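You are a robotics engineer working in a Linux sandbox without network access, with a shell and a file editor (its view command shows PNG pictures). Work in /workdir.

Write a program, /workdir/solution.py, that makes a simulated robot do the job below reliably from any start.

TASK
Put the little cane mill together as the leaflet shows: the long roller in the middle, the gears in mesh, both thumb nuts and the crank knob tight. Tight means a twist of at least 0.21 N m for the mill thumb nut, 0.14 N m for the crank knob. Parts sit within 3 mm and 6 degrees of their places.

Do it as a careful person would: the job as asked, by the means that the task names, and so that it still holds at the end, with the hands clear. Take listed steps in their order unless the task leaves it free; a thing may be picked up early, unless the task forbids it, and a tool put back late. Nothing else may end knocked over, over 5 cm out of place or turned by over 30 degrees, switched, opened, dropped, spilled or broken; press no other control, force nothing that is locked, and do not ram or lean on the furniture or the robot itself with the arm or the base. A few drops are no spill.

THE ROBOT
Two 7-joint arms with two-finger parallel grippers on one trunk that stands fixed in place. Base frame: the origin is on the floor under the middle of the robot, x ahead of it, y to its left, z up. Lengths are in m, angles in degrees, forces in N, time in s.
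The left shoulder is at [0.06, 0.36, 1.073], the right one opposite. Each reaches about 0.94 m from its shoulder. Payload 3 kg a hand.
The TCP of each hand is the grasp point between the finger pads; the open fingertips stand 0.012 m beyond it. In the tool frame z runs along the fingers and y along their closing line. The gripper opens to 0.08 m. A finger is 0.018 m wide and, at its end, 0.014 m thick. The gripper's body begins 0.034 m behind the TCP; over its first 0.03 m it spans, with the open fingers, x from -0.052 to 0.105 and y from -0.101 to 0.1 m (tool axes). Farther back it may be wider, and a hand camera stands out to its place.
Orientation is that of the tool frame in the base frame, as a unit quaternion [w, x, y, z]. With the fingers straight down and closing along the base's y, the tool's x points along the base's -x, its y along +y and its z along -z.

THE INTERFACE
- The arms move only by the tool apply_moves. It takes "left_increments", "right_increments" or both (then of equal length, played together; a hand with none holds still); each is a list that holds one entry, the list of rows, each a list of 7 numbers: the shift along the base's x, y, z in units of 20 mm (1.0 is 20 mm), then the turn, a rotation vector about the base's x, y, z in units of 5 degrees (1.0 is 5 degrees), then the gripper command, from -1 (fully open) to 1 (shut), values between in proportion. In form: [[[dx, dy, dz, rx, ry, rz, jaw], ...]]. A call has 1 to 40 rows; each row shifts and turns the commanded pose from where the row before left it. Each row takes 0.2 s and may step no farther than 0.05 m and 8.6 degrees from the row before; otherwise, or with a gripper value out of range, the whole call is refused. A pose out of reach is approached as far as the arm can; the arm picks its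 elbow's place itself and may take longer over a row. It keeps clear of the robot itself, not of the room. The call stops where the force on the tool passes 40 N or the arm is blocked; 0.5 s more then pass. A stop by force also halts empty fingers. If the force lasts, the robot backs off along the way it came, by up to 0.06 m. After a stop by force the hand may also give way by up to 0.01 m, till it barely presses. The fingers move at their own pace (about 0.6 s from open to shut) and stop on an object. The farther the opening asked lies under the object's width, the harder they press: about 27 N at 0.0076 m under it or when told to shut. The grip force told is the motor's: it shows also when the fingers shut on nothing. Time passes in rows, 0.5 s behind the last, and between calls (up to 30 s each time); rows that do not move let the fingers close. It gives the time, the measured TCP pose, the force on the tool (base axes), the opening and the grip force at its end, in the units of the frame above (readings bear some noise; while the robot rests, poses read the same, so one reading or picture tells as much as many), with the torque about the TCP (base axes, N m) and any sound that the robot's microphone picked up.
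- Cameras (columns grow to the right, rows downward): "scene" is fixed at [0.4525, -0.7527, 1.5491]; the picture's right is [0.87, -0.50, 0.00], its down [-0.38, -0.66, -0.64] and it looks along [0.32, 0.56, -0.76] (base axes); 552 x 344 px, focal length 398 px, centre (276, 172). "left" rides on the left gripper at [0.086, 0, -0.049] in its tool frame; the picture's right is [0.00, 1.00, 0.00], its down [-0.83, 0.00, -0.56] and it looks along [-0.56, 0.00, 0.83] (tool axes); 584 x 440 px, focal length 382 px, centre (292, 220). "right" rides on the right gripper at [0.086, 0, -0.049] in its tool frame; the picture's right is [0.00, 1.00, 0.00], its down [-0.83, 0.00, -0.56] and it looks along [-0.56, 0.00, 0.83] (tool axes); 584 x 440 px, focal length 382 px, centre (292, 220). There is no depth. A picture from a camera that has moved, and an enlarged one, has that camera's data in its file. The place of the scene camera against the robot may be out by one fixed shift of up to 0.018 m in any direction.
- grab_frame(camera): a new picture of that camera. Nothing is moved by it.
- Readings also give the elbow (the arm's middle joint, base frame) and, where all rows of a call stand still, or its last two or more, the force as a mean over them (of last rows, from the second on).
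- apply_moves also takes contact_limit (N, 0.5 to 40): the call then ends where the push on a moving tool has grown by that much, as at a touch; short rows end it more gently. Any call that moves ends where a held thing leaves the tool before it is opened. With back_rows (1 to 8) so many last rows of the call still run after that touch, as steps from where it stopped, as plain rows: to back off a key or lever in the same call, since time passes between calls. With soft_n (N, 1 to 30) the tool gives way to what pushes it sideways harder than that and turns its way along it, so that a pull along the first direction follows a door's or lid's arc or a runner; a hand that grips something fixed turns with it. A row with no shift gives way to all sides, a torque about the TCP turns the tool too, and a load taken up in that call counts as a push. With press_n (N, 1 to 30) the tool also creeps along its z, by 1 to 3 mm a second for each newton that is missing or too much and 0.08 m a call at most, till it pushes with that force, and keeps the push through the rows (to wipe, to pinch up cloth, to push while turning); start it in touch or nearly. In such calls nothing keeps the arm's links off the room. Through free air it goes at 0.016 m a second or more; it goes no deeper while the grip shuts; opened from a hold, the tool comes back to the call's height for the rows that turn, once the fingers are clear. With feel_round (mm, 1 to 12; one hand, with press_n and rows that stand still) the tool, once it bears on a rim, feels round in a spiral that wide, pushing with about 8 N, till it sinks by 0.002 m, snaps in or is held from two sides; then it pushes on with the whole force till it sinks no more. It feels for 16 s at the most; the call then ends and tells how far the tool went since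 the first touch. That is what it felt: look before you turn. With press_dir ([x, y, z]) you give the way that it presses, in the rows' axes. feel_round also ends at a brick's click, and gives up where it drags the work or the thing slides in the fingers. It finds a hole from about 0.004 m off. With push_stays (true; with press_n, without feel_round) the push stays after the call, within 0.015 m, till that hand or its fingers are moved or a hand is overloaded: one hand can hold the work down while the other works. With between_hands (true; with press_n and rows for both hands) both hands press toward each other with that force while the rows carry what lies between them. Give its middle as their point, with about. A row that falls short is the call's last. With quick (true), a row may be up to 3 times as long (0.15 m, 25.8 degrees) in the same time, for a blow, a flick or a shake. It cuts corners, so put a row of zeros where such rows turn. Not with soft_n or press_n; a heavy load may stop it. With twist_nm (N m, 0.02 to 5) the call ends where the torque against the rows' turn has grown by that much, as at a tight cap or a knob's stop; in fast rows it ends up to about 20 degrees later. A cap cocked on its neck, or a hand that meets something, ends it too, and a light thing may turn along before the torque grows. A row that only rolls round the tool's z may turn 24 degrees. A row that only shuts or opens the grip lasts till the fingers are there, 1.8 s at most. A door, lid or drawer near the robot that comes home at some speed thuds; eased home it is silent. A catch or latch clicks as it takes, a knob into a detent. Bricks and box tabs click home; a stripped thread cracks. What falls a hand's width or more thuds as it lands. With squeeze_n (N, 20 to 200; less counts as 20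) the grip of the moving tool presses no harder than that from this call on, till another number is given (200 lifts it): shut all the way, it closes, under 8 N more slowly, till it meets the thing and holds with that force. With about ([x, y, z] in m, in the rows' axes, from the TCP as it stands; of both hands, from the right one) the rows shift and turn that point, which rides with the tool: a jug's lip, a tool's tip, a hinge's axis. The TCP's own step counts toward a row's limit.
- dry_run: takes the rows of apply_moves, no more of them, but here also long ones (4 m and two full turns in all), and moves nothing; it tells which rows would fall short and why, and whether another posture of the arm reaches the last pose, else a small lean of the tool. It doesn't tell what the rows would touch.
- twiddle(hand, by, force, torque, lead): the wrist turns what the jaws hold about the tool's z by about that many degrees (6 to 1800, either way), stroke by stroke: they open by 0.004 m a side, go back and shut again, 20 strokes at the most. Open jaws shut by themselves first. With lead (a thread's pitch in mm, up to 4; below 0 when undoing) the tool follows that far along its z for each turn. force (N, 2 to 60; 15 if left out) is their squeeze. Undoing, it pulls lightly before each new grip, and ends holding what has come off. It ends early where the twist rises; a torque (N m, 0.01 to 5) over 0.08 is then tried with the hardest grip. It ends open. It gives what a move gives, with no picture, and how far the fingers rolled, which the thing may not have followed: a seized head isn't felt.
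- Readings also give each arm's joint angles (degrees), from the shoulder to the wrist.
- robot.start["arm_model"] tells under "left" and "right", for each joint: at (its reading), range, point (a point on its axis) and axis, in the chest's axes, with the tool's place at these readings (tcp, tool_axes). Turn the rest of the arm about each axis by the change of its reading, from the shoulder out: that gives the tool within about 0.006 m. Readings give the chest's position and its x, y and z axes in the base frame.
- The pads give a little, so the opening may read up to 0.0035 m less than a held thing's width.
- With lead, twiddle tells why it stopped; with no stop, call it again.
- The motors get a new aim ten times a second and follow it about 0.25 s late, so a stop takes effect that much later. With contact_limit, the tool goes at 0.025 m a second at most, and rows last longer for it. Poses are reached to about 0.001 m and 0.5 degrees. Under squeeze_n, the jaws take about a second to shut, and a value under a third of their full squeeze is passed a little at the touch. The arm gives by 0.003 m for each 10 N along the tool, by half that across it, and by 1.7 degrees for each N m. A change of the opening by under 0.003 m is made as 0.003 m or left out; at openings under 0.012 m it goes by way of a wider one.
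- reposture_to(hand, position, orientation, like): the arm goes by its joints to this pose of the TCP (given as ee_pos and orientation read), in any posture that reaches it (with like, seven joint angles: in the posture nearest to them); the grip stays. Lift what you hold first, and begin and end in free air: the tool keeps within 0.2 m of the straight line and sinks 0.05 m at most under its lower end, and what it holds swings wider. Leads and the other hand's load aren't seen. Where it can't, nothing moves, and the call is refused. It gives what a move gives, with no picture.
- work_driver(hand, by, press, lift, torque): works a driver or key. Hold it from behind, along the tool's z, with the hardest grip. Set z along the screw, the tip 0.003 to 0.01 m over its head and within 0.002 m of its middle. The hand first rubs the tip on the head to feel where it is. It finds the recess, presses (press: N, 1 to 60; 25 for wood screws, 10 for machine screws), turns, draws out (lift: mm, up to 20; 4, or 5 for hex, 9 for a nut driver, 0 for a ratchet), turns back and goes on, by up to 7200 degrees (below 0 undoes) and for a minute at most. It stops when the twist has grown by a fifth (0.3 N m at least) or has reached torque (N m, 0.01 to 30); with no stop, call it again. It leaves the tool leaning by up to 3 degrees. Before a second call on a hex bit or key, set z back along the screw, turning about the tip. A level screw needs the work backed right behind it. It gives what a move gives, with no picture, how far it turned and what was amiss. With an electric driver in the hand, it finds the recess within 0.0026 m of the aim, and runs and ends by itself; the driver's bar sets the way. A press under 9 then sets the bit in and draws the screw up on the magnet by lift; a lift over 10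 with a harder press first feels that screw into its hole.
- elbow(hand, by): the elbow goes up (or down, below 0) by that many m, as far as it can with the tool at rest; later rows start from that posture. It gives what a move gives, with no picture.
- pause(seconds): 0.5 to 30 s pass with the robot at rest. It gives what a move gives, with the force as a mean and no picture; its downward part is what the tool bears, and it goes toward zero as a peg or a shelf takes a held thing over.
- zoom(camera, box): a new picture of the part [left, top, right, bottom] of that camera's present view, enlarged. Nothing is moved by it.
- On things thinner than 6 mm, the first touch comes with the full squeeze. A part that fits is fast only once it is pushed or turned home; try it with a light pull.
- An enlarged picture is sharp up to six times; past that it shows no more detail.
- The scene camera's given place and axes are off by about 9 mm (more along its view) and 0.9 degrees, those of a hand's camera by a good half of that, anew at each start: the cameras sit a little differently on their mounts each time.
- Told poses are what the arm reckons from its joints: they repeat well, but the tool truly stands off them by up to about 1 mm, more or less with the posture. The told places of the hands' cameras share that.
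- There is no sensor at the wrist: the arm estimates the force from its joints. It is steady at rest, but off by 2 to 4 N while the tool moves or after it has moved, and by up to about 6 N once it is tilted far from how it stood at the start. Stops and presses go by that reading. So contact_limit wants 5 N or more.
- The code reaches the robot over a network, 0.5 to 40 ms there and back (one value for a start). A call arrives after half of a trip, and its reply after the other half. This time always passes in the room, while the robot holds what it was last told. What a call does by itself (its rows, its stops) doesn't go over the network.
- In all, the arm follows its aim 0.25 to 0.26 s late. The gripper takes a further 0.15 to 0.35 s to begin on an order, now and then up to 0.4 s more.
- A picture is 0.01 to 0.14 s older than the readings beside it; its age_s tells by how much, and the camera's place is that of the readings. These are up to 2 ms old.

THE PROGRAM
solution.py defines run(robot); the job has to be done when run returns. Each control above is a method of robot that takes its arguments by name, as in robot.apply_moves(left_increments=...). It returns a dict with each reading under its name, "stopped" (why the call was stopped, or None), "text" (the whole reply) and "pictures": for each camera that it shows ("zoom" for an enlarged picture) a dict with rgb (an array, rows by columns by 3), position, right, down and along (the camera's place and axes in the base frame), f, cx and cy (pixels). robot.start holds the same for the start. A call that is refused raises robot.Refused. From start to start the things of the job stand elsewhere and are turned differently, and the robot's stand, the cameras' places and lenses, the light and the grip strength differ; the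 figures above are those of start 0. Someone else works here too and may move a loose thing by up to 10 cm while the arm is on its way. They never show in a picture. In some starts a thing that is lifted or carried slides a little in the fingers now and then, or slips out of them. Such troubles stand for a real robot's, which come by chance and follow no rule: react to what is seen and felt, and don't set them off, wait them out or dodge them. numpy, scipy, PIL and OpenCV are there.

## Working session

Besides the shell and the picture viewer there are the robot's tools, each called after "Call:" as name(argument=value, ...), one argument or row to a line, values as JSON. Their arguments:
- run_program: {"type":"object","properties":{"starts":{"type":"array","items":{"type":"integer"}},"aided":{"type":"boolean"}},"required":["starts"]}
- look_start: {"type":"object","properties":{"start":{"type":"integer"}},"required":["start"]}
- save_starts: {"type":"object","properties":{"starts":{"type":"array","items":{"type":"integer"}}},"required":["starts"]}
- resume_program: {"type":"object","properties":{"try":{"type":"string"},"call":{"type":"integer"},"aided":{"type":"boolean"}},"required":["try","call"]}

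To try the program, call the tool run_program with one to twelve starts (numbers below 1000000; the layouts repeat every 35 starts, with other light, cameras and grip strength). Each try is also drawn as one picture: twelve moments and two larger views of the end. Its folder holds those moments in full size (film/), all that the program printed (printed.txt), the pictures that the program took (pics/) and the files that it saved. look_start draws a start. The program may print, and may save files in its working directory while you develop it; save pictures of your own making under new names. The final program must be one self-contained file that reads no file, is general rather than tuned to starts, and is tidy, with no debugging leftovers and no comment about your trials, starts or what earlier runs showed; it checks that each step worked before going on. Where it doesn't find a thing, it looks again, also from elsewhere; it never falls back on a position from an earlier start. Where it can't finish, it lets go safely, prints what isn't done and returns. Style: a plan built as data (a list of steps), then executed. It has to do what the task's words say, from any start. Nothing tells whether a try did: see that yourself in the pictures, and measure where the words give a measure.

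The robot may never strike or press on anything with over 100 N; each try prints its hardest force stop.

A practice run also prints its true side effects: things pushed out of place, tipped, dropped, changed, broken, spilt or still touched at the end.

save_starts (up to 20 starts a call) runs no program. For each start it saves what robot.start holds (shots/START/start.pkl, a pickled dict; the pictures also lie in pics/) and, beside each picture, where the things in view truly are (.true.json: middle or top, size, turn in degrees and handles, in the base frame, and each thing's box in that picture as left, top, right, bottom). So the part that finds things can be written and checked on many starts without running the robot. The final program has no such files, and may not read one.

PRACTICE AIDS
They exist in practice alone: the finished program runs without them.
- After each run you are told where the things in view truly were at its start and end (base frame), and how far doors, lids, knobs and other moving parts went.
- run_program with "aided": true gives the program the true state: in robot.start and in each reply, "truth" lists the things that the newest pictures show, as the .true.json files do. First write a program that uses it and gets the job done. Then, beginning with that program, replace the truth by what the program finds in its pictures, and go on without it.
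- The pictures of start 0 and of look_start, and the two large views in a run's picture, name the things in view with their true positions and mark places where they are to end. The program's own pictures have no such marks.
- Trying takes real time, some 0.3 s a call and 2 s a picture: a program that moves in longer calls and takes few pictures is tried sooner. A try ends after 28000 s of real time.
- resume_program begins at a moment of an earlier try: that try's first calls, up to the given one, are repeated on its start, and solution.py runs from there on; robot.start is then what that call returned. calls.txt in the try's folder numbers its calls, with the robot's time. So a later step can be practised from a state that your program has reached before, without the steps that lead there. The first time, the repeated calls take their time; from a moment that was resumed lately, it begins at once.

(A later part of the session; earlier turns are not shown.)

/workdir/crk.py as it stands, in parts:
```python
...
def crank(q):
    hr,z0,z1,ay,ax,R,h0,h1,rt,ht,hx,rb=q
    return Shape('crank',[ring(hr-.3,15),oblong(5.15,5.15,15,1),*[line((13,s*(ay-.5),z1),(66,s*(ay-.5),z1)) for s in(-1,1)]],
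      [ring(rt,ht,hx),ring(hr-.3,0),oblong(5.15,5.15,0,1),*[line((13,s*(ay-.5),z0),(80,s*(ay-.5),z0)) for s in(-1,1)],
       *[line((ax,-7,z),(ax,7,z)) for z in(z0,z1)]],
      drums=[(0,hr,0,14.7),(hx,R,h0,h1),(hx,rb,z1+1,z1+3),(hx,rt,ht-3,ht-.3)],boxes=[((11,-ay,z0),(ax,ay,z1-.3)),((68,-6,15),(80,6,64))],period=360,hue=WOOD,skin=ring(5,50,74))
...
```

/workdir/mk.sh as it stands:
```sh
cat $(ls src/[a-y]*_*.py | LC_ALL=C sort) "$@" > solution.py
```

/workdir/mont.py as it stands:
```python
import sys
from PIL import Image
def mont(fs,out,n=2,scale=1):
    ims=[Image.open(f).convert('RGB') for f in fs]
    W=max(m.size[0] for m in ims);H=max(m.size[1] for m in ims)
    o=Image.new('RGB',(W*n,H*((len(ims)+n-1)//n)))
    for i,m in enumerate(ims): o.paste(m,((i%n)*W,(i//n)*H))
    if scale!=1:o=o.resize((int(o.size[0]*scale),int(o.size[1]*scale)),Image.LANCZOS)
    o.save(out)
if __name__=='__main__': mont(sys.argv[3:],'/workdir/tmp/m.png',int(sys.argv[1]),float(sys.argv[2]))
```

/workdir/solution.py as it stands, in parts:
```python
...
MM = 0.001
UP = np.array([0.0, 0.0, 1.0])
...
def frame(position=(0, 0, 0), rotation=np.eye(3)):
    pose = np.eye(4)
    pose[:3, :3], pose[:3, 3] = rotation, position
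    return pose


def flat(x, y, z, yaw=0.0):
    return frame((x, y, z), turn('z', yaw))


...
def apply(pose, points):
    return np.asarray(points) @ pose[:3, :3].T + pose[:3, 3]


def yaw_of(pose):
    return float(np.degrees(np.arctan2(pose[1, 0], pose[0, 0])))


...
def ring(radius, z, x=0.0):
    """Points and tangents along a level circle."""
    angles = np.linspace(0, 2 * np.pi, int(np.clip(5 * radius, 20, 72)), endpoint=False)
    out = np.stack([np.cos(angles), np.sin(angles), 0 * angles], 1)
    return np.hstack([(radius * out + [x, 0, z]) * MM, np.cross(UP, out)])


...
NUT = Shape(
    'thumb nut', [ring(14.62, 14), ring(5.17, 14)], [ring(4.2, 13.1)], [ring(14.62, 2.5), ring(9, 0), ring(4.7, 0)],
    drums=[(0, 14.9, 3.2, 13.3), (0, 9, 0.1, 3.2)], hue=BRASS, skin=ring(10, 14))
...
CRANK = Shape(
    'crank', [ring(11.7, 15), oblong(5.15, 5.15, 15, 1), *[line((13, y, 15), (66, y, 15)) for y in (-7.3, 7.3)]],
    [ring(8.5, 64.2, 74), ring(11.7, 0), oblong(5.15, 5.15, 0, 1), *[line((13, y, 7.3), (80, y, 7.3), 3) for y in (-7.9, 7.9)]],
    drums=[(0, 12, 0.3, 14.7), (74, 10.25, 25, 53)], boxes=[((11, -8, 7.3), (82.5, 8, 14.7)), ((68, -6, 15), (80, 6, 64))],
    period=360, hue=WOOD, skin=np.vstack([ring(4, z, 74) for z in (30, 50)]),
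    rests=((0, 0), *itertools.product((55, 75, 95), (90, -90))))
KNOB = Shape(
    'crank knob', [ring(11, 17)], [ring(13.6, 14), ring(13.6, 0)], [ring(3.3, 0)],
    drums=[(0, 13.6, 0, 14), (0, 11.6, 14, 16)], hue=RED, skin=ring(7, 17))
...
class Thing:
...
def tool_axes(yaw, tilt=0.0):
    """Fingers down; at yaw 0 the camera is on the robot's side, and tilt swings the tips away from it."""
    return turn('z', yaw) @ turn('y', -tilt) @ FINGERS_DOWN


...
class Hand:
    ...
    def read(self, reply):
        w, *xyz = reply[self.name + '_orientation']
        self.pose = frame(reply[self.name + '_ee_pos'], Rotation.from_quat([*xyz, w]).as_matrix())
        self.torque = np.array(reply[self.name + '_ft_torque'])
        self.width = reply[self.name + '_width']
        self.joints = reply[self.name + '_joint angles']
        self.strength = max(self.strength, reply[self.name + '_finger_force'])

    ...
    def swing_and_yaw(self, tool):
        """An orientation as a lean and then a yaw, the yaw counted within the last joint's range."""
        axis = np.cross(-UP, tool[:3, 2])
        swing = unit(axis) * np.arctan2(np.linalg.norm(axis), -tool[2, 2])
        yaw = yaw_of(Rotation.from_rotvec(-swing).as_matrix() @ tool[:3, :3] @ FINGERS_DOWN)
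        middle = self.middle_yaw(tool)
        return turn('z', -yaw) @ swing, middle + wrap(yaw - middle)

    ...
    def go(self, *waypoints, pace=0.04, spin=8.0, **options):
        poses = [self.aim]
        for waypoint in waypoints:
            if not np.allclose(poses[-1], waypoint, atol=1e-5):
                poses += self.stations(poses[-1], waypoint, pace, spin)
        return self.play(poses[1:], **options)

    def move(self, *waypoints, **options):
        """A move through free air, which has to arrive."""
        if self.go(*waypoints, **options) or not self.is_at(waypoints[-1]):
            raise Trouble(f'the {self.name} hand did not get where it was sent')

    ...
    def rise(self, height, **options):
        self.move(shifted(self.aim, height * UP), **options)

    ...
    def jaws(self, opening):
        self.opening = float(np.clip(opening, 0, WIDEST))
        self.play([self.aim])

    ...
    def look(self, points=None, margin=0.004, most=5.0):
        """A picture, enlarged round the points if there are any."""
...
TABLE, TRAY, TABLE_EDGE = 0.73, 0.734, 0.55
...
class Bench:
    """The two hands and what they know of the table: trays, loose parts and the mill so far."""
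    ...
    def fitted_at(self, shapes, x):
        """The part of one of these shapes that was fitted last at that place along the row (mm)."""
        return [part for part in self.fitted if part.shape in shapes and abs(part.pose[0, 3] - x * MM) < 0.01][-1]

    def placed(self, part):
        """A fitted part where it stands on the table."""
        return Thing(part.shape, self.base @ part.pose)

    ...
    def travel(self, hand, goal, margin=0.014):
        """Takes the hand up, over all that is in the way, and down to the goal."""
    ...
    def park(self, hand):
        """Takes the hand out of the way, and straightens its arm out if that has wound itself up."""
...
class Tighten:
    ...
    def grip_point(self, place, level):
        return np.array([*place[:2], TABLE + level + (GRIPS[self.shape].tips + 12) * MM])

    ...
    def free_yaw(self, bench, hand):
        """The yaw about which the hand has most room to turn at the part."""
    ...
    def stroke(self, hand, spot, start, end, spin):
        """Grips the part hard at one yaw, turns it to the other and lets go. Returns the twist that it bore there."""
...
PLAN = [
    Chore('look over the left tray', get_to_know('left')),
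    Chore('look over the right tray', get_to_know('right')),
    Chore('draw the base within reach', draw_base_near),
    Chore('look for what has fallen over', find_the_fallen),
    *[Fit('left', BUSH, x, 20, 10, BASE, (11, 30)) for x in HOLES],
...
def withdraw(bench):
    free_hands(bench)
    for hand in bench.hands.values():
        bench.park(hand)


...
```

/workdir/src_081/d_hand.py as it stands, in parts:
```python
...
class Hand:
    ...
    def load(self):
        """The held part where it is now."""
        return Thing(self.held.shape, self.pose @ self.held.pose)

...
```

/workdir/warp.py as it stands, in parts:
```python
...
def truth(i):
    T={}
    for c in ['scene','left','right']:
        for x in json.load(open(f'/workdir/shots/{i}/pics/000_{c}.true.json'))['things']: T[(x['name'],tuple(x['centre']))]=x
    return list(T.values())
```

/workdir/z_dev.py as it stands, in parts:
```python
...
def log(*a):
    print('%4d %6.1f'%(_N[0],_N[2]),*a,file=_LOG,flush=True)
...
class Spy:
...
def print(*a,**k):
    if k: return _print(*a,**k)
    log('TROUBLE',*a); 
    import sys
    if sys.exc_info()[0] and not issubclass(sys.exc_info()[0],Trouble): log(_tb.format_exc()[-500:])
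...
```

```bash
cd /workdir; sed -n 1,111p z_dev.py | cut -c1-220 | grep -n -A32 "def save_state"; sed -n 1,60p src/e_bench.py; for s in 90 95; do ls runs/081_start$s/pics/*.png | tail -8 | xargs -n1 basename | tr '\n' ' '; echo; done; grep -n twiddle runs/081_start97/calls.txt | cut -d: -f2 | tr '\n' ';'
```

```text
55:def save_state(b,i):
56-    d=dict(i=i,n=_N[0],trays=b.trays,homes=[_th(t) for t in b.homes],loose=[_th(t) for t in b.loose],fitted=[_th(t) for t in b.fitted],base=b.base,
57-           hands={n:dict(aim=h.aim,pose=h.pose,opening=h.opening,mount=h.mount,width=h.width,held=_th(h.held),held_width=h.held_width) for n,h in b.hands.items()})
58-    _pickle.dump(d,open('s%02d.pkl'%i,'wb'))
59-def dev_bench(robot,RESUME):
60-    spy=Spy(robot)
61-    if not RESUME:
62-        _pickle.dump(robot.start,open('start.pkl','wb')); return Bench(spy),0
63-    import glob
64-    folder=glob.glob('/workdir/runs/%s*'%RESUME[0])[0]
65-    spy.start=_pickle.load(open(folder+'/start.pkl','rb')); _pickle.dump(spy.start,open('start.pkl','wb'))
66-    d=_pickle.load(open(folder+'/s%02d.pkl'%RESUME[1],'rb')); b=Bench(spy); _N[0]=d['n']
67-    b.trays,b.base=d['trays'],d['base']; b.loose=[_ht(t) for t in d['loose']]; b.homes=[_ht(t) for t in d.get('homes',[])]; b.fitted=[_ht(t) for t in d['fitted']]
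68-    for n,h in d['hands'].items(): b.hands[n].__dict__.update(h); b.hands[n].held=_ht(h.get('held'))
69-    return b,d['i']+(RESUME[0]<'041' and d['i']>2)
70-_read=Hand.read
71-def _rd(s,r): _read(s,r); s.force=np.array(r[s.name+'_ft_force'])
72-Hand.read=_rd
73-_lower=lower
74-def lower(hand,seat,entry,*a,**k):
75-    g=seat@inverse(hand.held.pose); f0=hand.force.copy(); r=_lower(hand,seat,entry,*a,**k)
76-    log('   lower short %.1f'%(r*1e3),'dxy',np.round((hand.position-g[:3,3])[:2]*1e3,1),'dF',np.round(hand.force-f0,1),pt(hand.pose)); return r
77-_jaws=Hand.jaws
78-def _j(s,o,*a):
79-    _jaws(s,o,*a)
80-    if o==0 and not s.opening_log_off: log('   grip w %.1f'%(s.width*1e3),'F %.0f'%s.strength,pt(s.pose),'J',' '.join('%.0f'%j for j in s.joints))
81-Hand.jaws=_j
82-Hand.opening_log_off=property(lambda s:any(f.name =='stroke' for f in _tb.extract_stack()))
83-_gauge=gauge
84-def gauge(hand,*a):
85-    r=_gauge(hand,*a); h=hand.held; log('   in hand',np.round(apply(h.pose,[0,0,h.shape.height])*1e3,1),'w %.1f'%(hand.width*1e3)); return r
86-_print=print
87-def print(*a,**k):
# ---------------------------------------------------------------- the bench

TABLE, TRAY, TABLE_EDGE = 0.73, 0.734, 0.55
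RIM = 0.006  # the width of a tray's rim
LEVELS = {BASE: TABLE, PLATE: TRAY + 0.008, SHORT_ROLLER: TRAY + 0.002, LONG_ROLLER: TRAY + 0.002}
STOCK = {'left': {GEAR: 3, BUSH: 6, SHORT_ROLLER: 2, LONG_ROLLER: 1},
         'right': {PLATE: 1, NUT: 2, KNOB: 1, SPACER: 2, CRANK: 1}}
ROLLERS = (SHORT_ROLLER, LONG_ROLLER)
CELL, GRID = 0.004, (300, 500)


def cells(points):
    """The cells of the table's grid in which the points lie."""
    return tuple(np.clip(((points[:, :2] + [0, 1]) / CELL).astype(int), 0, np.array(GRID) - 1).T)


class Relief:
    """How high things stand on the table, each widened by a margin."""

    def __init__(self, points, margin):
        heights = np.full(GRID, TRAY + 0.02, np.float32)
        np.maximum.at(heights, cells(points), points[:, 2])
        size = 2 * round(margin / CELL) + 1
        self.heights = cv2.dilate(heights, cv2.getStructuringElement(cv2.MORPH_ELLIPSE, (size, size))) + margin

    def lift(self, points):
        """How far these points have to rise to pass over everything."""
        return float((self.heights[cells(points)] - points[:, 2]).max())


class Bench:
    """The two hands and what they know of the table: trays, loose parts and the mill so far."""

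    def __init__(self, robot):
        self.robot = robot
        self.hands = {name: Hand(robot, name) for name in ('left', 'right')}
        self.trays = {}
        self.loose = []
        self.homes = []
        self.snags = []
        self.last_seen = np.array([0.75, 0, TRAY])
        self.base = None
        self.fitted = []
        self.setbacks = 0
        self.dice = np.random.default_rng(0)

    @property
    def mill(self):
        if self.base is None:
            return []
        return [Thing(BASE, self.base)] + [self.placed(part) for part in self.fitted]

    def obstacles(self, but=None):
        """Points all over the mill, the loose parts and the trays' rims, and where the fingers have just met something."""
        outlines = [loop(list(outline / MM), TRAY / MM + 6, 6) for outline in self.trays.values()]
        rims = [edge[:, :3] + inset * np.cross(UP, edge[:, 3:]) for edge in outlines for inset in (0, RIM)]
        hulls = [thing.hull for thing in self.mill + self.loose if thing is not but]
        return np.vstack([[0, 0, 0], *rims, *hulls, *self.snags[-2:]])

    def level_at(self, spot):
957_right.png 958_zoom.png 963_zoom.png 974_zoom.png 983_zoom.png 988_right.png 989_zoom.png 994_zoom.png 
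951_zoom.png 962_zoom.png 971_zoom.png 974_left.png 975_zoom.png 976_zoom.png 981_zoom.png 993_zoom.png 
585 852.1 s twiddle;596 937.5 s twiddle;607 1004.7 s twiddle;618 1069.3 s twiddle;833 1373.9 s twiddle;844 1444.3 s twiddle;855 1521.7 s twiddle;1056 1760.1 s twiddle;1345 2178.2 s twiddle;1355 2250.9 s twiddle;1365 2319.1 s twiddle;1376 2358.2 s twiddle;1608 2636.7 s twiddle;
```

Call:
save_starts(
  starts=[97],
)

```text
shots/97: start.pkl, pics/000_scene.true.json, pics/000_right.true.json, pics/000_left.true.json
```

```bash
cd /workdir; sed -n 1,54p z_dev.py | cut -c1-200 | grep -n -A28 "class Spy"; python3 -c "
import json;d=json.load(open('shots/97/pics/000_scene.true.json'));print(str(d)[:700])"; grep -n -A16 "def look" src/d_hand.py; grep -n -A14 "def roll_to" src/d_hand.py; python3 mont.py 4 0.55 runs/081_start90/pics/957_right.png runs/081_start90/pics/988_right.png runs/081_start95/pics/974_left.png $(ls runs/081_start95/pics/*_right.png | sort -t/ -k4 -n | tail -1)
```

```text
12:class Spy:
13-    def __init__(s,r): s._r=r; s.start=r.start; s.Refused=r.Refused
14-    def __getattr__(s,n):
15-        f=getattr(s._r,n)
16-        def g(**k):
17-            if _time.time()-_T0>LIMIT and n!='grab_frame': raise TimeoutError('real time')
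18-            r=f(**k); _N[0]+=1; _N[2]=r.get('t',_N[2]) or _N[2]
19-            if 'truth' in r: s.truth=r['truth']
20-            if 'left_joint angles' in r: s.last=r
21-            if 'feel_round' in k: log('   feel',(r['stopped'] or '')[25:80],' | '.join(l for l in r['text'].split('\n') if 'since the first' in l)[-60:])
22-            elif r.get('stopped') and 'contact_limit' not in k and 'twist_nm' not in k or n not in('apply_moves','zoom','grab_frame'): log('   !',n,{a:b for a,b in k.items() if 'incr' not in a},(r.get
23-            snd=[l for l in r['text'].split('\n') if any(w in l.lower() for w in('sound','thud','click','heard'))]
24-            if snd: log('   ~',snd)
25-            return r
26-        return g
27-def overlay(v,things,others=(),txt=''):
28-    im=v.rgb.copy()
29-    if things:
30-      for u in v.project(v.visible(things,others)[:,:3]): cv2.circle(im,(int(u[0]*16-8),int(u[1]*16-8)),10,(255,0,255),-1,cv2.LINE_AA,4)
31-    cv2.putText(im,txt,(3,16),0,.55,(255,255,0),2); _N[1]+=1
32-    cv2.imwrite('o%04d_%d.jpg'%(_N[0],_N[1]),im[...,::-1],[1,85])
33-_fit=fit; QUIET=('ranked','recognise','adjust_mount','spot_base','confirm','settle_turned')
34-def fit(view,things,pivot,slack,span=(0,)*6,others=(),grain=.6,earlier=()):
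35-    m,share=_fit(view,things,pivot,slack,span,others,grain,earlier)
36-    st=[f.name for f in _tb.extract_stack()]
37-    _pickle.dump(dict(n=_N[0],who=[n for n in st if n not in('fit','settle')][-2:],crc=_zlib.crc32(view.rgb.tobytes()),pose=view.pose,blockers=[(t.shape.boxes,t.pose) for t in view.blockers],things=[_
38-    if not any(q in st for q in QUIET):
39-        d=inverse(pivot)@m@pivot; who=[n for n in st if n not in('fit','settle')][-1]
40-        txt='%s %s %.2f'%(who,things[0].shape.name,share)
{'time_s': 0.0, 'things': [{'name': 'cane mill base', 'centre': [0.735, -0.084, 0.799], 'size': [0.24, 0.127, 0.138], 'yaw': 152.0, 'tilt': 0, 'foot_top_z': [0.73, 0.868], 'box': [245, 106, 334, 207]}, {'name': 'mill bush', 'centre': [0.814, 0.287, 0.743], 'size': [0.026, 0.026, 0.018], 'yaw': -101.0, 'tilt': 0, 'foot_top_z': [0.734, 0.752], 'box': [173, 272, 188, 287]}, {'name': 'mill bush', 'centre': [0.755, 0.298, 0.743], 'size': [0.026, 0.026, 0.018], 'yaw': -101.0, 'tilt': 0, 'foot_top_z': [0.734, 0.752], 'box': [197, 288, 211, 303]}, {'name': 'short mill roller', 'centre': [0.893, 0.272, 0.797], 'size': [0.04, 0.04, 0.123], 'yaw': -101.0, 'tilt': 0, 'foot_top_z': [0.736, 0.859], 'box':
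256:    def look(self, points=None, margin=0.004, most=5.0):
257-        """A picture, enlarged round the points if there are any."""
258-        box = None
259-        if points is not None:
260-            pixels, size = self.camera_at(self.pose).project(points), self.sensor.size
261-            border = margin * self.sensor.scale(points)
262-            low, high = np.clip(pixels.min(0) - border, 0, size), np.clip(pixels.max(0) + border, 0, size)
263-            half = size / 2 * max(((high - low) / size).max(), 1 / most)
264-            middle = np.clip((low + high) / 2, half, size - half)
265-            box = [int(round(v)) for v in (*(middle - half), *(middle + half))] if half[0] < 0.46 * size[0] else None
266-        reply = self.robot.zoom(camera=self.name, box=box) if box else self.robot.grab_frame(camera=self.name)
267-        picture = dict(next(iter(reply['pictures'].values())), position=(self.pose @ self.lens)[:3, 3])
268-        return View(picture, self.mount, self.blockers, self.cast)
269-
270-    def facing(self, point, yaw, tilt, distance):
271-        """The tool pose that puts the point in the middle of the picture at that distance."""
272-        axes = tool_axes(yaw, tilt)
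213:    def roll_to(self, yaw, spin=22, **options):
214-        """Turns the upright hand about its own axis, in the long rows that a pure roll may take."""
215-        angle = yaw - self.swing_and_yaw(self.aim)[1]
216-        shares = np.linspace(0, 1, 2 + int(abs(angle) / spin))[1:]
217-        return self.play([self.aim @ flat(0, 0, 0, -share * angle) for share in shares], **options)
218-
219-    def twiddle(self, degrees, pitch):
220-        """Spins what is between the fingers down its thread, with a light grip. Returns whether it met a stop."""
221-        reply = self.robot.twiddle(hand=self.name, by=float(degrees), lead=pitch, force=4, torque=0.07)
222-        self.read(reply)
223-        self.aim, self.opening = self.pose, self.width
224-        self.roll_to(self.swing_and_yaw(self.aim)[1] - 0.5 * self.side * (self.joints[-1] - WRIST_MIDDLE))
225-        return 'twist' in (reply['stopped'] or '')
226-
227-    def jaws(self, opening):
```

View /workdir/tmp/m.png

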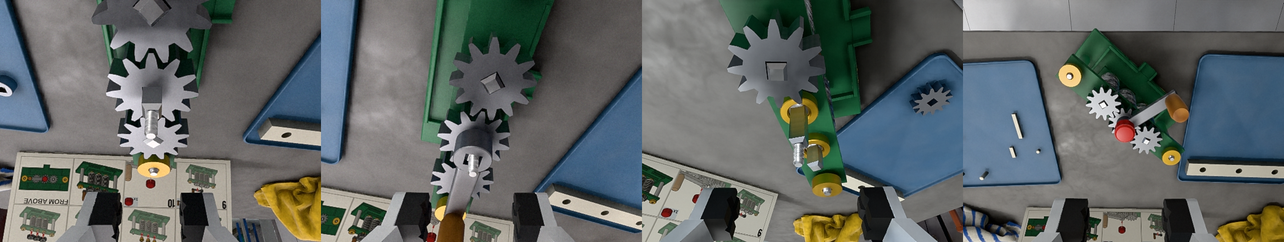

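```bash
cd /workdir; cat > tmp/probe.py <<'EOF'
def tr(b,name,near):
    ts=[t for t in (b.robot.truth['things'] if isinstance(b.robot.truth,dict) else b.robot.truth) if t['name']==name and np.linalg.norm(np.array(t['centre'][:2])-near[:2])<.03]
    return ts[0] if ts else None
def series(b,step,hand,spot,yaw,name,lengths):
    pts=spot+ring(16,0)[:,:3]
    def state():
        hand.look(pts); t=tr(b,name,spot); return (t['yaw'],t['centre']) if t else None
    log('PROBE',name,'before',state())
    for length in lengths:
        tw=[step.stroke(hand,spot,end+length,end,spin=2) for end in yaw+np.arange(8,-22,-5)]
        log('PROBE  len %.0f F %.1f'%(length,hand.strength),np.round(tw,2),'mean %.3f'%np.mean(tw),state())
def run(robot):
    global _T0; _T0=_time.time()
    spy=Spy(robot); now=robot.start; spy.start=_pickle.load(open('/workdir/shots/97/start.pkl','rb')); b=Bench(spy)
    for h in b.hands.values(): h.read(now); h.aim=h.pose; h.opening=h.width
    b.base=flat(.6695,-.0545,TABLE,133.)
    for s in PLAN:
        if isinstance(s,Fit):
            lv={NUT:120,KNOB:157}.get(s.shape,s.level)
            b.fitted.append(Thing(s.shape,flat(s.x*MM,0,lv*MM,118-133 if s.shape is CRANK else 0)))
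    hand=b.hands['right']
    for step in [s for s in PLAN if isinstance(s,Tighten)][1::-1]:
      try:
        yaw=step.free_yaw(b,hand); p=apply(b.base,[step.x*MM,0,0]); hand.jaws(step.opening)
        b.travel(hand,frame(step.grip_point(p,.15),tool_axes(yaw)),margin=.008)
        hand.look(step.grip_point(p,.11)+ring(16,0)[:,:3]); t=tr(b,'mill thumb nut',p)
        spot=step.grip_point(np.array(t['centre']),.12); log('PROBE x',step.x,spot,yaw)
        series(b,step,hand,spot,yaw,'mill thumb nut',(14,14,14,14,20,20,20))
        hand.rise(.05)
      except Exception: log(_tb.format_exc()[-600:]); hand.rise(.05)
    try:
        step=PLAN[-1]; helper=b.hands['left']; crank=b.placed(b.fitted_at([CRANK],0)).pose; p=crank[:3,3]; hand.jaws(step.opening)
        b.travel(hand,frame(step.grip_point(p,.187),tool_axes(118)),margin=.008)
        hand.look(); t=tr(b,'crank knob',p); c=tr(b,'mill crank',p+[-.018,.032,0]); log('PROBE crank',c)
        spot=step.grip_point(np.array(t['centre']),.157); crank=flat(*spot[:2],crank[2,3],c['yaw'] if c else 118)
        stop=frame(apply(crank,np.array([74,0,45])*MM),tool_axes(yaw_of(crank)-180,55)); before=stop@frame(-.09*UP)
        helper.jaws(.036); helper.move(before); log('PROBE met',helper.go(stop,pace=.005,contact_limit=8))
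        series(b,step,hand,spot,hand.swing_and_yaw(hand.aim)[1],'crank knob',(10.7,10.7,10.7,10.7,14,14,14))
    except Exception: log(_tb.format_exc()[-600:])
EOF
sh mk.sh z_dev.py tmp/probe.py; python3 -c "import ast;ast.parse(open('solution.py').read())"; python3 mont.py 2 0.8 $(ls runs/081_start90/pics/*_right.png | sort -t/ -k4 -n | tail -2)
```

```text
(no output)
```

View /workdir/tmp/m.png

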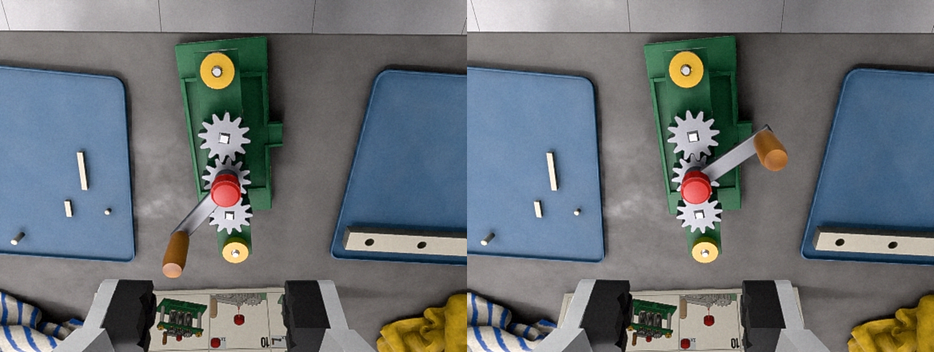

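Call:
resume_program(
  try="081_start97",
  call=1719,
  aided=true,
)

```text
start 97: the program ran to its end; ended at 2800 s after 17 calls; force stops 0; side effects: none; picture: runs/083_start97/film.png
truly, at the start (base frame, m): cane mill base middle [0.735, -0.084, 0.799], turned 152.0 degrees; mill bush middle [0.814, 0.287, 0.743], turned -101.0 degrees; mill bush middle [0.755, 0.298, 0.743], turned -101.0 degrees; short mill roller middle [0.893, 0.272, 0.797], turned -101.0 degrees; mill gear middle [0.687, 0.312, 0.741], turned -101.0 degrees; mill bush middle [0.798, 0.204, 0.743], turned -101.0 degrees; mill bush middle [0.744, 0.195, 0.743], turned 70.0 degrees; long mill roller middle [0.861, 0.105, 0.81], turned -101.0 degrees; mill gear middle [0.671, 0.228, 0.741], turned -101.0 degrees; mill bush middle [0.782, 0.12, 0.743], turned -101.0 degrees; mill bush middle [0.723, 0.131, 0.743], turned -101.0 degrees; short mill roller middle [0.877, 0.189, 0.797], turned -101.0 degrees; mill gear middle [0.655, 0.145, 0.741], turned -101.0 degrees; mill spacer middle [0.853, -0.435, 0.78], turned -93.0 degrees; mill spacer middle [0.849, -0.495, 0.78], turned -93.0 degrees; mill top plate middle [0.728, -0.383, 0.747], turned -93.0 degrees
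truly, at the end (base frame, m): cane mill base middle [0.676, -0.048, 0.799], turned 133.0 degrees; mill bush middle [0.641, -0.023, 0.849], turned -120.0 degrees; mill bush middle [0.641, -0.023, 0.759], turned -100.0 degrees; short mill roller middle [0.697, -0.085, 0.813], turned 129.0 degrees; mill gear middle [0.641, -0.022, 0.865], turned 66.0 degrees; mill bush middle [0.669, -0.055, 0.849], turned -169.0 degrees; mill bush middle [0.697, -0.085, 0.759], turned 58.0 degrees; long mill roller middle [0.669, -0.055, 0.827], turned 23.0 degrees; mill gear middle [0.697, -0.085, 0.865], turned 134.0 degrees; mill bush middle [0.697, -0.085, 0.849], turned -55.0 degrees; mill bush middle [0.669, -0.055, 0.759], turned -122.0 degrees; short mill roller middle [0.641, -0.022, 0.813], turned 151.0 degrees; mill gear middle [0.669, -0.055, 0.865], turned -64.0 degrees; mill spacer middle [0.737, -0.128, 0.794], turned -111.0 degrees; mill top plate middle [0.67, -0.055, 0.845], turned -47.0 degrees; mill crank middle [0.652, -0.023, 0.904], turned 118.0 degrees
```

```bash
cd /workdir; cp good_081.py solution.py; cut -c1-220 runs/082_start97/log.txt | head -60
```

```text
cut: runs/082_start97/log.txt: No such file or directory
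```

```bash
cd /workdir; cut -c1-220 runs/083_start97/log.txt | head -60; cmp solution.py good_081.py && echo final in place
```

```text
   5 2788.7 Traceback (most recent call last):
  File "solution.py", line 2460, in run
    spot=step.grip_point(np.array(t['centre']),.12); log('PROBE x',step.x,spot,yaw)
                                  ~^^^^^^^^^^
TypeError: 'NoneType' object is not subscriptable

  11 2794.8 Traceback (most recent call last):
  File "solution.py", line 2460, in run
    spot=step.grip_point(np.array(t['centre']),.12); log('PROBE x',step.x,spot,yaw)
                                  ~^^^^^^^^^^
TypeError: 'NoneType' object is not subscriptable

  17 2800.1 PROBE crank None
  17 2800.1 Traceback (most recent call last):
  File "solution.py", line 2468, in run
    spot=step.grip_point(np.array(t['centre']),.157); crank=flat(*spot[:2],crank[2,3],c['yaw'] if c else 118)
                                  ~^^^^^^^^^^
TypeError: 'NoneType' object is not subscriptable

final in place
```

```bash
cd /workdir; ls runs/083_start97/pics; grep -n "LIMIT" z_dev.py | head -3; python3 mont.py 3 0.6 runs/083_start97/pics/*.png
```

```text
1799_zoom.json
1799_zoom.png
1805_zoom.json
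1805_zoom.png
1811_right.json
1811_right.png
11:LIMIT=4800
17:            if _time.time()-_T0>LIMIT and n!='grab_frame': raise TimeoutError('real time')
```

View /workdir/tmp/m.png

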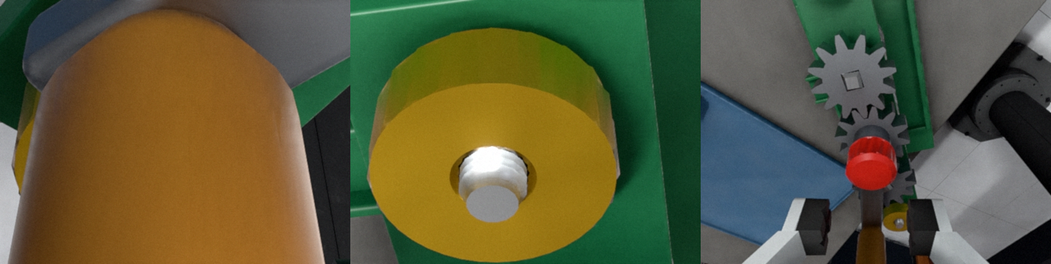

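```bash
cd /workdir; cat > tmp/probe.py <<'EOF'
LIMIT=900
def series(step,hand,spot,yaw,name,length,n):
    all_=[]
    for _ in range(n):
        tw=[step.stroke(hand,spot,end+length,end,spin=2) for end in yaw+np.arange(8,-22,-5)]; all_.append(tw)
        log('PROBE',name,'F %.1f'%hand.strength,np.round(tw,2))
    log('PROBE',name,'MEAN',np.round(np.mean(all_,0),3),'all %.3f'%np.mean(all_))
def run(robot):
    global _T0; _T0=_time.time()
    spy=Spy(robot); now=robot.start; spy.start=_pickle.load(open('/workdir/shots/97/start.pkl','rb')); b=Bench(spy)
    for h in b.hands.values(): h.read(now); h.aim=h.pose; h.opening=h.width
    b.base=flat(.6695,-.0545,TABLE,133.)
    for s in PLAN:
        if isinstance(s,Fit):
            lv={NUT:120,KNOB:157}.get(s.shape,s.level)
            b.fitted.append(Thing(s.shape,flat(s.x*MM,0,lv*MM,118-133 if s.shape is CRANK else 0)))
    hand=b.hands['right']; helper=b.hands['left']
    try:
        step=PLAN[-1]; part=b.fitted_at([CRANK],0); crank=b.placed(part).pose; p=np.array([.669,-.055,0]); hand.jaws(step.opening)
        b.travel(hand,frame(step.grip_point(p,.187),tool_axes(118)),margin=.008); spot=step.grip_point(p,.157)
        stop=frame(apply(crank,np.array([74,0,45])*MM),tool_axes(yaw_of(crank)-180,55)); before=stop@frame(-.09*UP)
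        helper.jaws(.036); helper.move(before); log('PROBE met',helper.go(stop,pace=.005,contact_limit=8))
        yaw=hand.swing_and_yaw(hand.aim)[1]
        series(step,hand,spot,yaw,'knob',10.7,4)
        helper.jaws(.05); helper.move(before,pace=.015); b.park(helper)
        for _ in range(3): step.stroke(hand,spot,yaw+10,yaw-20,spin=8)
        hand.rise(.05); part.pose[:]=flat(0,0,.142,118-88-133); hand.look()
        for step,p in zip([s for s in PLAN if isinstance(s,Tighten)][1::-1],([.601,.019,0],[.738,-.127,0])):
            yaw=step.free_yaw(b,hand); hand.jaws(step.opening)
            b.travel(hand,frame(step.grip_point(p,.15),tool_axes(yaw)),margin=.008)
            series(step,hand,step.grip_point(p,.12),yaw,'nut %d'%step.x,14,5 if step.x>0 else 3)
            hand.rise(.05)
        withdraw(b)
    except Exception: log(_tb.format_exc()[-600:])
EOF
sh mk.sh z_dev.py tmp/probe.py; python3 -c "import ast;ast.parse(open('solution.py').read())"
```

```text
(no output)
```

Call:
resume_program(
  try="081_start97",
  call=1719,
  aided=true,
)

```text
start 97: the program ran to its end; ended at 3275 s after 430 calls; force stops 0; side effects: mill nut is still touched; picture: runs/084_start97/film.png
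truly, at the start (base frame, m): cane mill base middle [0.735, -0.084, 0.799], turned 152.0 degrees; mill bush middle [0.814, 0.287, 0.743], turned -101.0 degrees; mill bush middle [0.755, 0.298, 0.743], turned -101.0 degrees; short mill roller middle [0.893, 0.272, 0.797], turned -101.0 degrees; mill gear middle [0.687, 0.312, 0.741], turned -101.0 degrees; mill bush middle [0.798, 0.204, 0.743], turned -101.0 degrees; mill bush middle [0.744, 0.195, 0.743], turned 70.0 degrees; long mill roller middle [0.861, 0.105, 0.81], turned -101.0 degrees; mill gear middle [0.671, 0.228, 0.741], turned -101.0 degrees; mill bush middle [0.782, 0.12, 0.743], turned -101.0 degrees; mill bush middle [0.723, 0.131, 0.743], turned -101.0 degrees; short mill roller middle [0.877, 0.189, 0.797], turned -101.0 degrees; mill gear middle [0.655, 0.145, 0.741], turned -101.0 degrees; mill spacer middle [0.853, -0.435, 0.78], turned -93.0 degrees; mill spacer middle [0.849, -0.495, 0.78], turned -93.0 degrees; mill top plate middle [0.728, -0.383, 0.747], turned -93.0 degrees
truly, at the end (base frame, m): cane mill base middle [0.675, -0.048, 0.799], turned 133.0 degrees; short mill roller middle [0.697, -0.085, 0.813], turned -152.0 degrees; mill gear middle [0.641, -0.023, 0.865], turned 148.0 degrees; long mill roller middle [0.668, -0.055, 0.827], turned -58.0 degrees; mill gear middle [0.697, -0.085, 0.865], turned -147.0 degrees; mill bush middle [0.697, -0.085, 0.849], turned -51.0 degrees; short mill roller middle [0.641, -0.023, 0.813], turned -127.0 degrees; mill gear middle [0.668, -0.055, 0.865], turned -144.0 degrees; mill spacer middle [0.737, -0.128, 0.794], turned -111.0 degrees; mill top plate middle [0.669, -0.055, 0.845], turned -47.0 degrees; mill crank middle [0.698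, -0.033, 0.904], turned 36.0 degrees; mill thumb nut middle [0.601, 0.019, 0.857], turned -87.0 degrees; mill thumb nut middle [0.737, -0.127, 0.857], turned -111.0 degrees; crank knob middle [0.668, -0.055, 0.895], turned 115.0 degrees; mill gear tray middle [0.743, -0.384, 0.743], turned -93.0 degrees; cane mill leaflet middle [1.1, -0.119, 0.863], turned -85.0 degrees
```

```bash
cd /workdir; cp good_081.py solution.py; d=$(ls -dt runs/*_start97 | head -1); echo $d; cut -c1-200 $d/log.txt | head -40
```

```text
runs/084_start97
   7 2795.3 PROBE met None
  14 2803.0    stroke 137..126 [669.0 -54.8 906.1 y126 t0] T 0.07 ()
  20 2809.4    stroke 132..121 [668.5 -54.5 906.2 y121 t0] T 0.11 ()
  26 2815.3    stroke 127..116 [668.9 -54.8 906.5 y116 t0] T 0.05 ()
  32 2821.4    stroke 122..111 [668.9 -55.4 906.5 y111 t0] T 0.19 ()
  36 2826.6    stroke 117..106 [668.9 -55.3 906.7 y106 t0] T 0.26 ()
  42 2833.5    stroke 112..101 [668.8 -56.0 906.3 y101 t0] T 0.16 ()
  42 2833.5 PROBE knob F 21.7 [0.07 0.11 0.05 0.19 0.26 0.16]
  46 2838.3    stroke 137..126 [668.9 -55.2 906.2 y126 t0] T 0.17 ()
  51 2843.5    stroke 132..121 [669.0 -55.5 906.5 y121 t0] T 0.10 ()
  57 2849.7    stroke 127..116 [668.3 -55.3 907.0 y116 t0] T 0.04 ()
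  63 2855.8    stroke 122..111 [669.6 -55.6 906.8 y111 t1] T 0.25 ()
  68 2860.9    stroke 117..106 [669.0 -55.2 905.9 y106 t0] T 0.24 ()
  72 2865.9    stroke 112..101 [669.1 -55.0 906.4 y101 t0] T 0.21 ()
  72 2865.9 PROBE knob F 21.7 [0.17 0.1  0.04 0.25 0.24 0.21]
  77 2871.8    stroke 137..126 [668.7 -56.1 906.6 y126 t0] T 0.10 ()
  83 2877.8    stroke 132..121 [668.4 -55.1 907.1 y121 t0] T 0.09 ()
  89 2883.9    stroke 127..116 [668.5 -55.3 907.0 y116 t0] T 0.03 ()
  95 2889.8    stroke 122..111 [668.7 -55.6 906.3 y111 t0] T 0.27 ()
 101 2896.2    stroke 117..106 [668.1 -55.1 906.6 y106 t0] T 0.28 ()
 107 2902.6    stroke 112..101 [669.5 -54.8 906.7 y101 t0] T 0.31 ()
 107 2902.6 PROBE knob F 21.7 [0.1  0.09 0.03 0.27 0.28 0.31]
 113 2909.2    stroke 137..126 [669.2 -55.0 906.5 y126 t0] T 0.18 ()
 119 2915.3    stroke 132..121 [668.8 -54.4 906.0 y121 t0] T 0.13 ()
 125 2921.4    stroke 127..116 [669.0 -55.6 906.2 y116 t0] T -0.03 ()
 131 2928.4    stroke 122..111 [668.8 -55.2 907.1 y111 t0] T 0.24 ()
 137 2935.1    stroke 117..106 [668.2 -54.9 907.9 y106 t0] T 0.28 ()
 143 2941.2    stroke 112..101 [669.6 -55.1 906.1 y101 t0] T 0.17 ()
 143 2941.2 PROBE knob F 21.7 [ 0.18  0.13 -0.03  0.24  0.28  0.17]
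 143 2941.2 PROBE knob MEAN [0.13  0.108 0.023 0.238 0.265 0.212] all 0.163
 152 2954.7    stroke 128..98 [669.0 -55.5 906.2 y98 t0] T 0.05 ()
 158 2960.8    stroke 128..98 [669.3 -54.6 906.2 y98 t0] T 0.07 ()
 164 2966.5    stroke 128..98 [668.7 -54.4 906.6 y98 t0] T 0.06 ()
 176 2979.9    stroke 122..108 [600.8 20.3 865.2 y109 t0] T 0.26 ()
 182 2986.8    stroke 117..103 [601.0 19.1 865.3 y103 t0] T 0.17 ()
 188 2993.6    stroke 112..98 [600.5 19.1 865.5 y98 t0] T 0.13 ()
 194 3000.2    stroke 107..93 [601.3 18.8 864.6 y93 t0] T 0.07 ()
 200 3006.7    stroke 102..88 [601.0 19.1 865.7 y88 t0] T 0.02 ()
 206 3013.8    stroke 97..83 [601.0 17.9 864.6 y82 t0] T -0.02 ()
 206 3013.8 PROBE nut 100 F 21.7 [ 0.26  0.17  0.13  0.07  0.02 -0.02]
```

```bash
cd /workdir; grep -E "PROBE nut|Error|Traceback" runs/084_start97/log.txt | cut -c1-160; cmp solution.py runs/081_start97/solution.py && echo "final = tested version"
```

```text
 206 3013.8 PROBE nut 100 F 21.7 [ 0.26  0.17  0.13  0.07  0.02 -0.02]
 238 3051.8 PROBE nut 100 F 21.7 [ 0.35  0.17  0.12  0.15  0.06 -0.07]
 268 3087.9 PROBE nut 100 F 21.7 [ 0.23  0.2   0.14  0.12  0.03 -0.06]
 300 3125.4 PROBE nut 100 F 21.7 [ 0.17  0.19  0.16  0.05  0.09 -0.13]
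 334 3163.9 PROBE nut 100 F 21.7 [ 0.2   0.21  0.11  0.06  0.06 -0.05]
 334 3163.9 PROBE nut 100 MEAN [ 0.242  0.188  0.132  0.09   0.052 -0.066] all 0.106
 374 3209.5 PROBE nut -100 F 21.7 [-0.05  0.08  0.18  0.17  0.15  0.08]
 408 3249.5 PROBE nut -100 F 21.8 [0.04 0.04 0.25 0.14 0.13 0.08]
    if _time.time()-_T0>LIMIT and n!='grab_frame': raise TimeoutError('real time')
TimeoutError: real time
final = tested version
```

```bash
cd /workdir; grep -nEi "#.*(trial|start [0-9]|earlier run|debug|todo)|open\(|pickle|truth|/workdir" solution.py; grep -n "^import\|^from" solution.py; cmp solution.py runs/081_start90/solution.py && echo "final = tested version"
```

```text
7:import itertools
8:from dataclasses import dataclass, field
10:import cv2
11:import numpy as np
12:from scipy.optimize import least_squares
13:from scipy.spatial import cKDTree
14:from scipy.spatial.transform import Rotation
final = tested version
```

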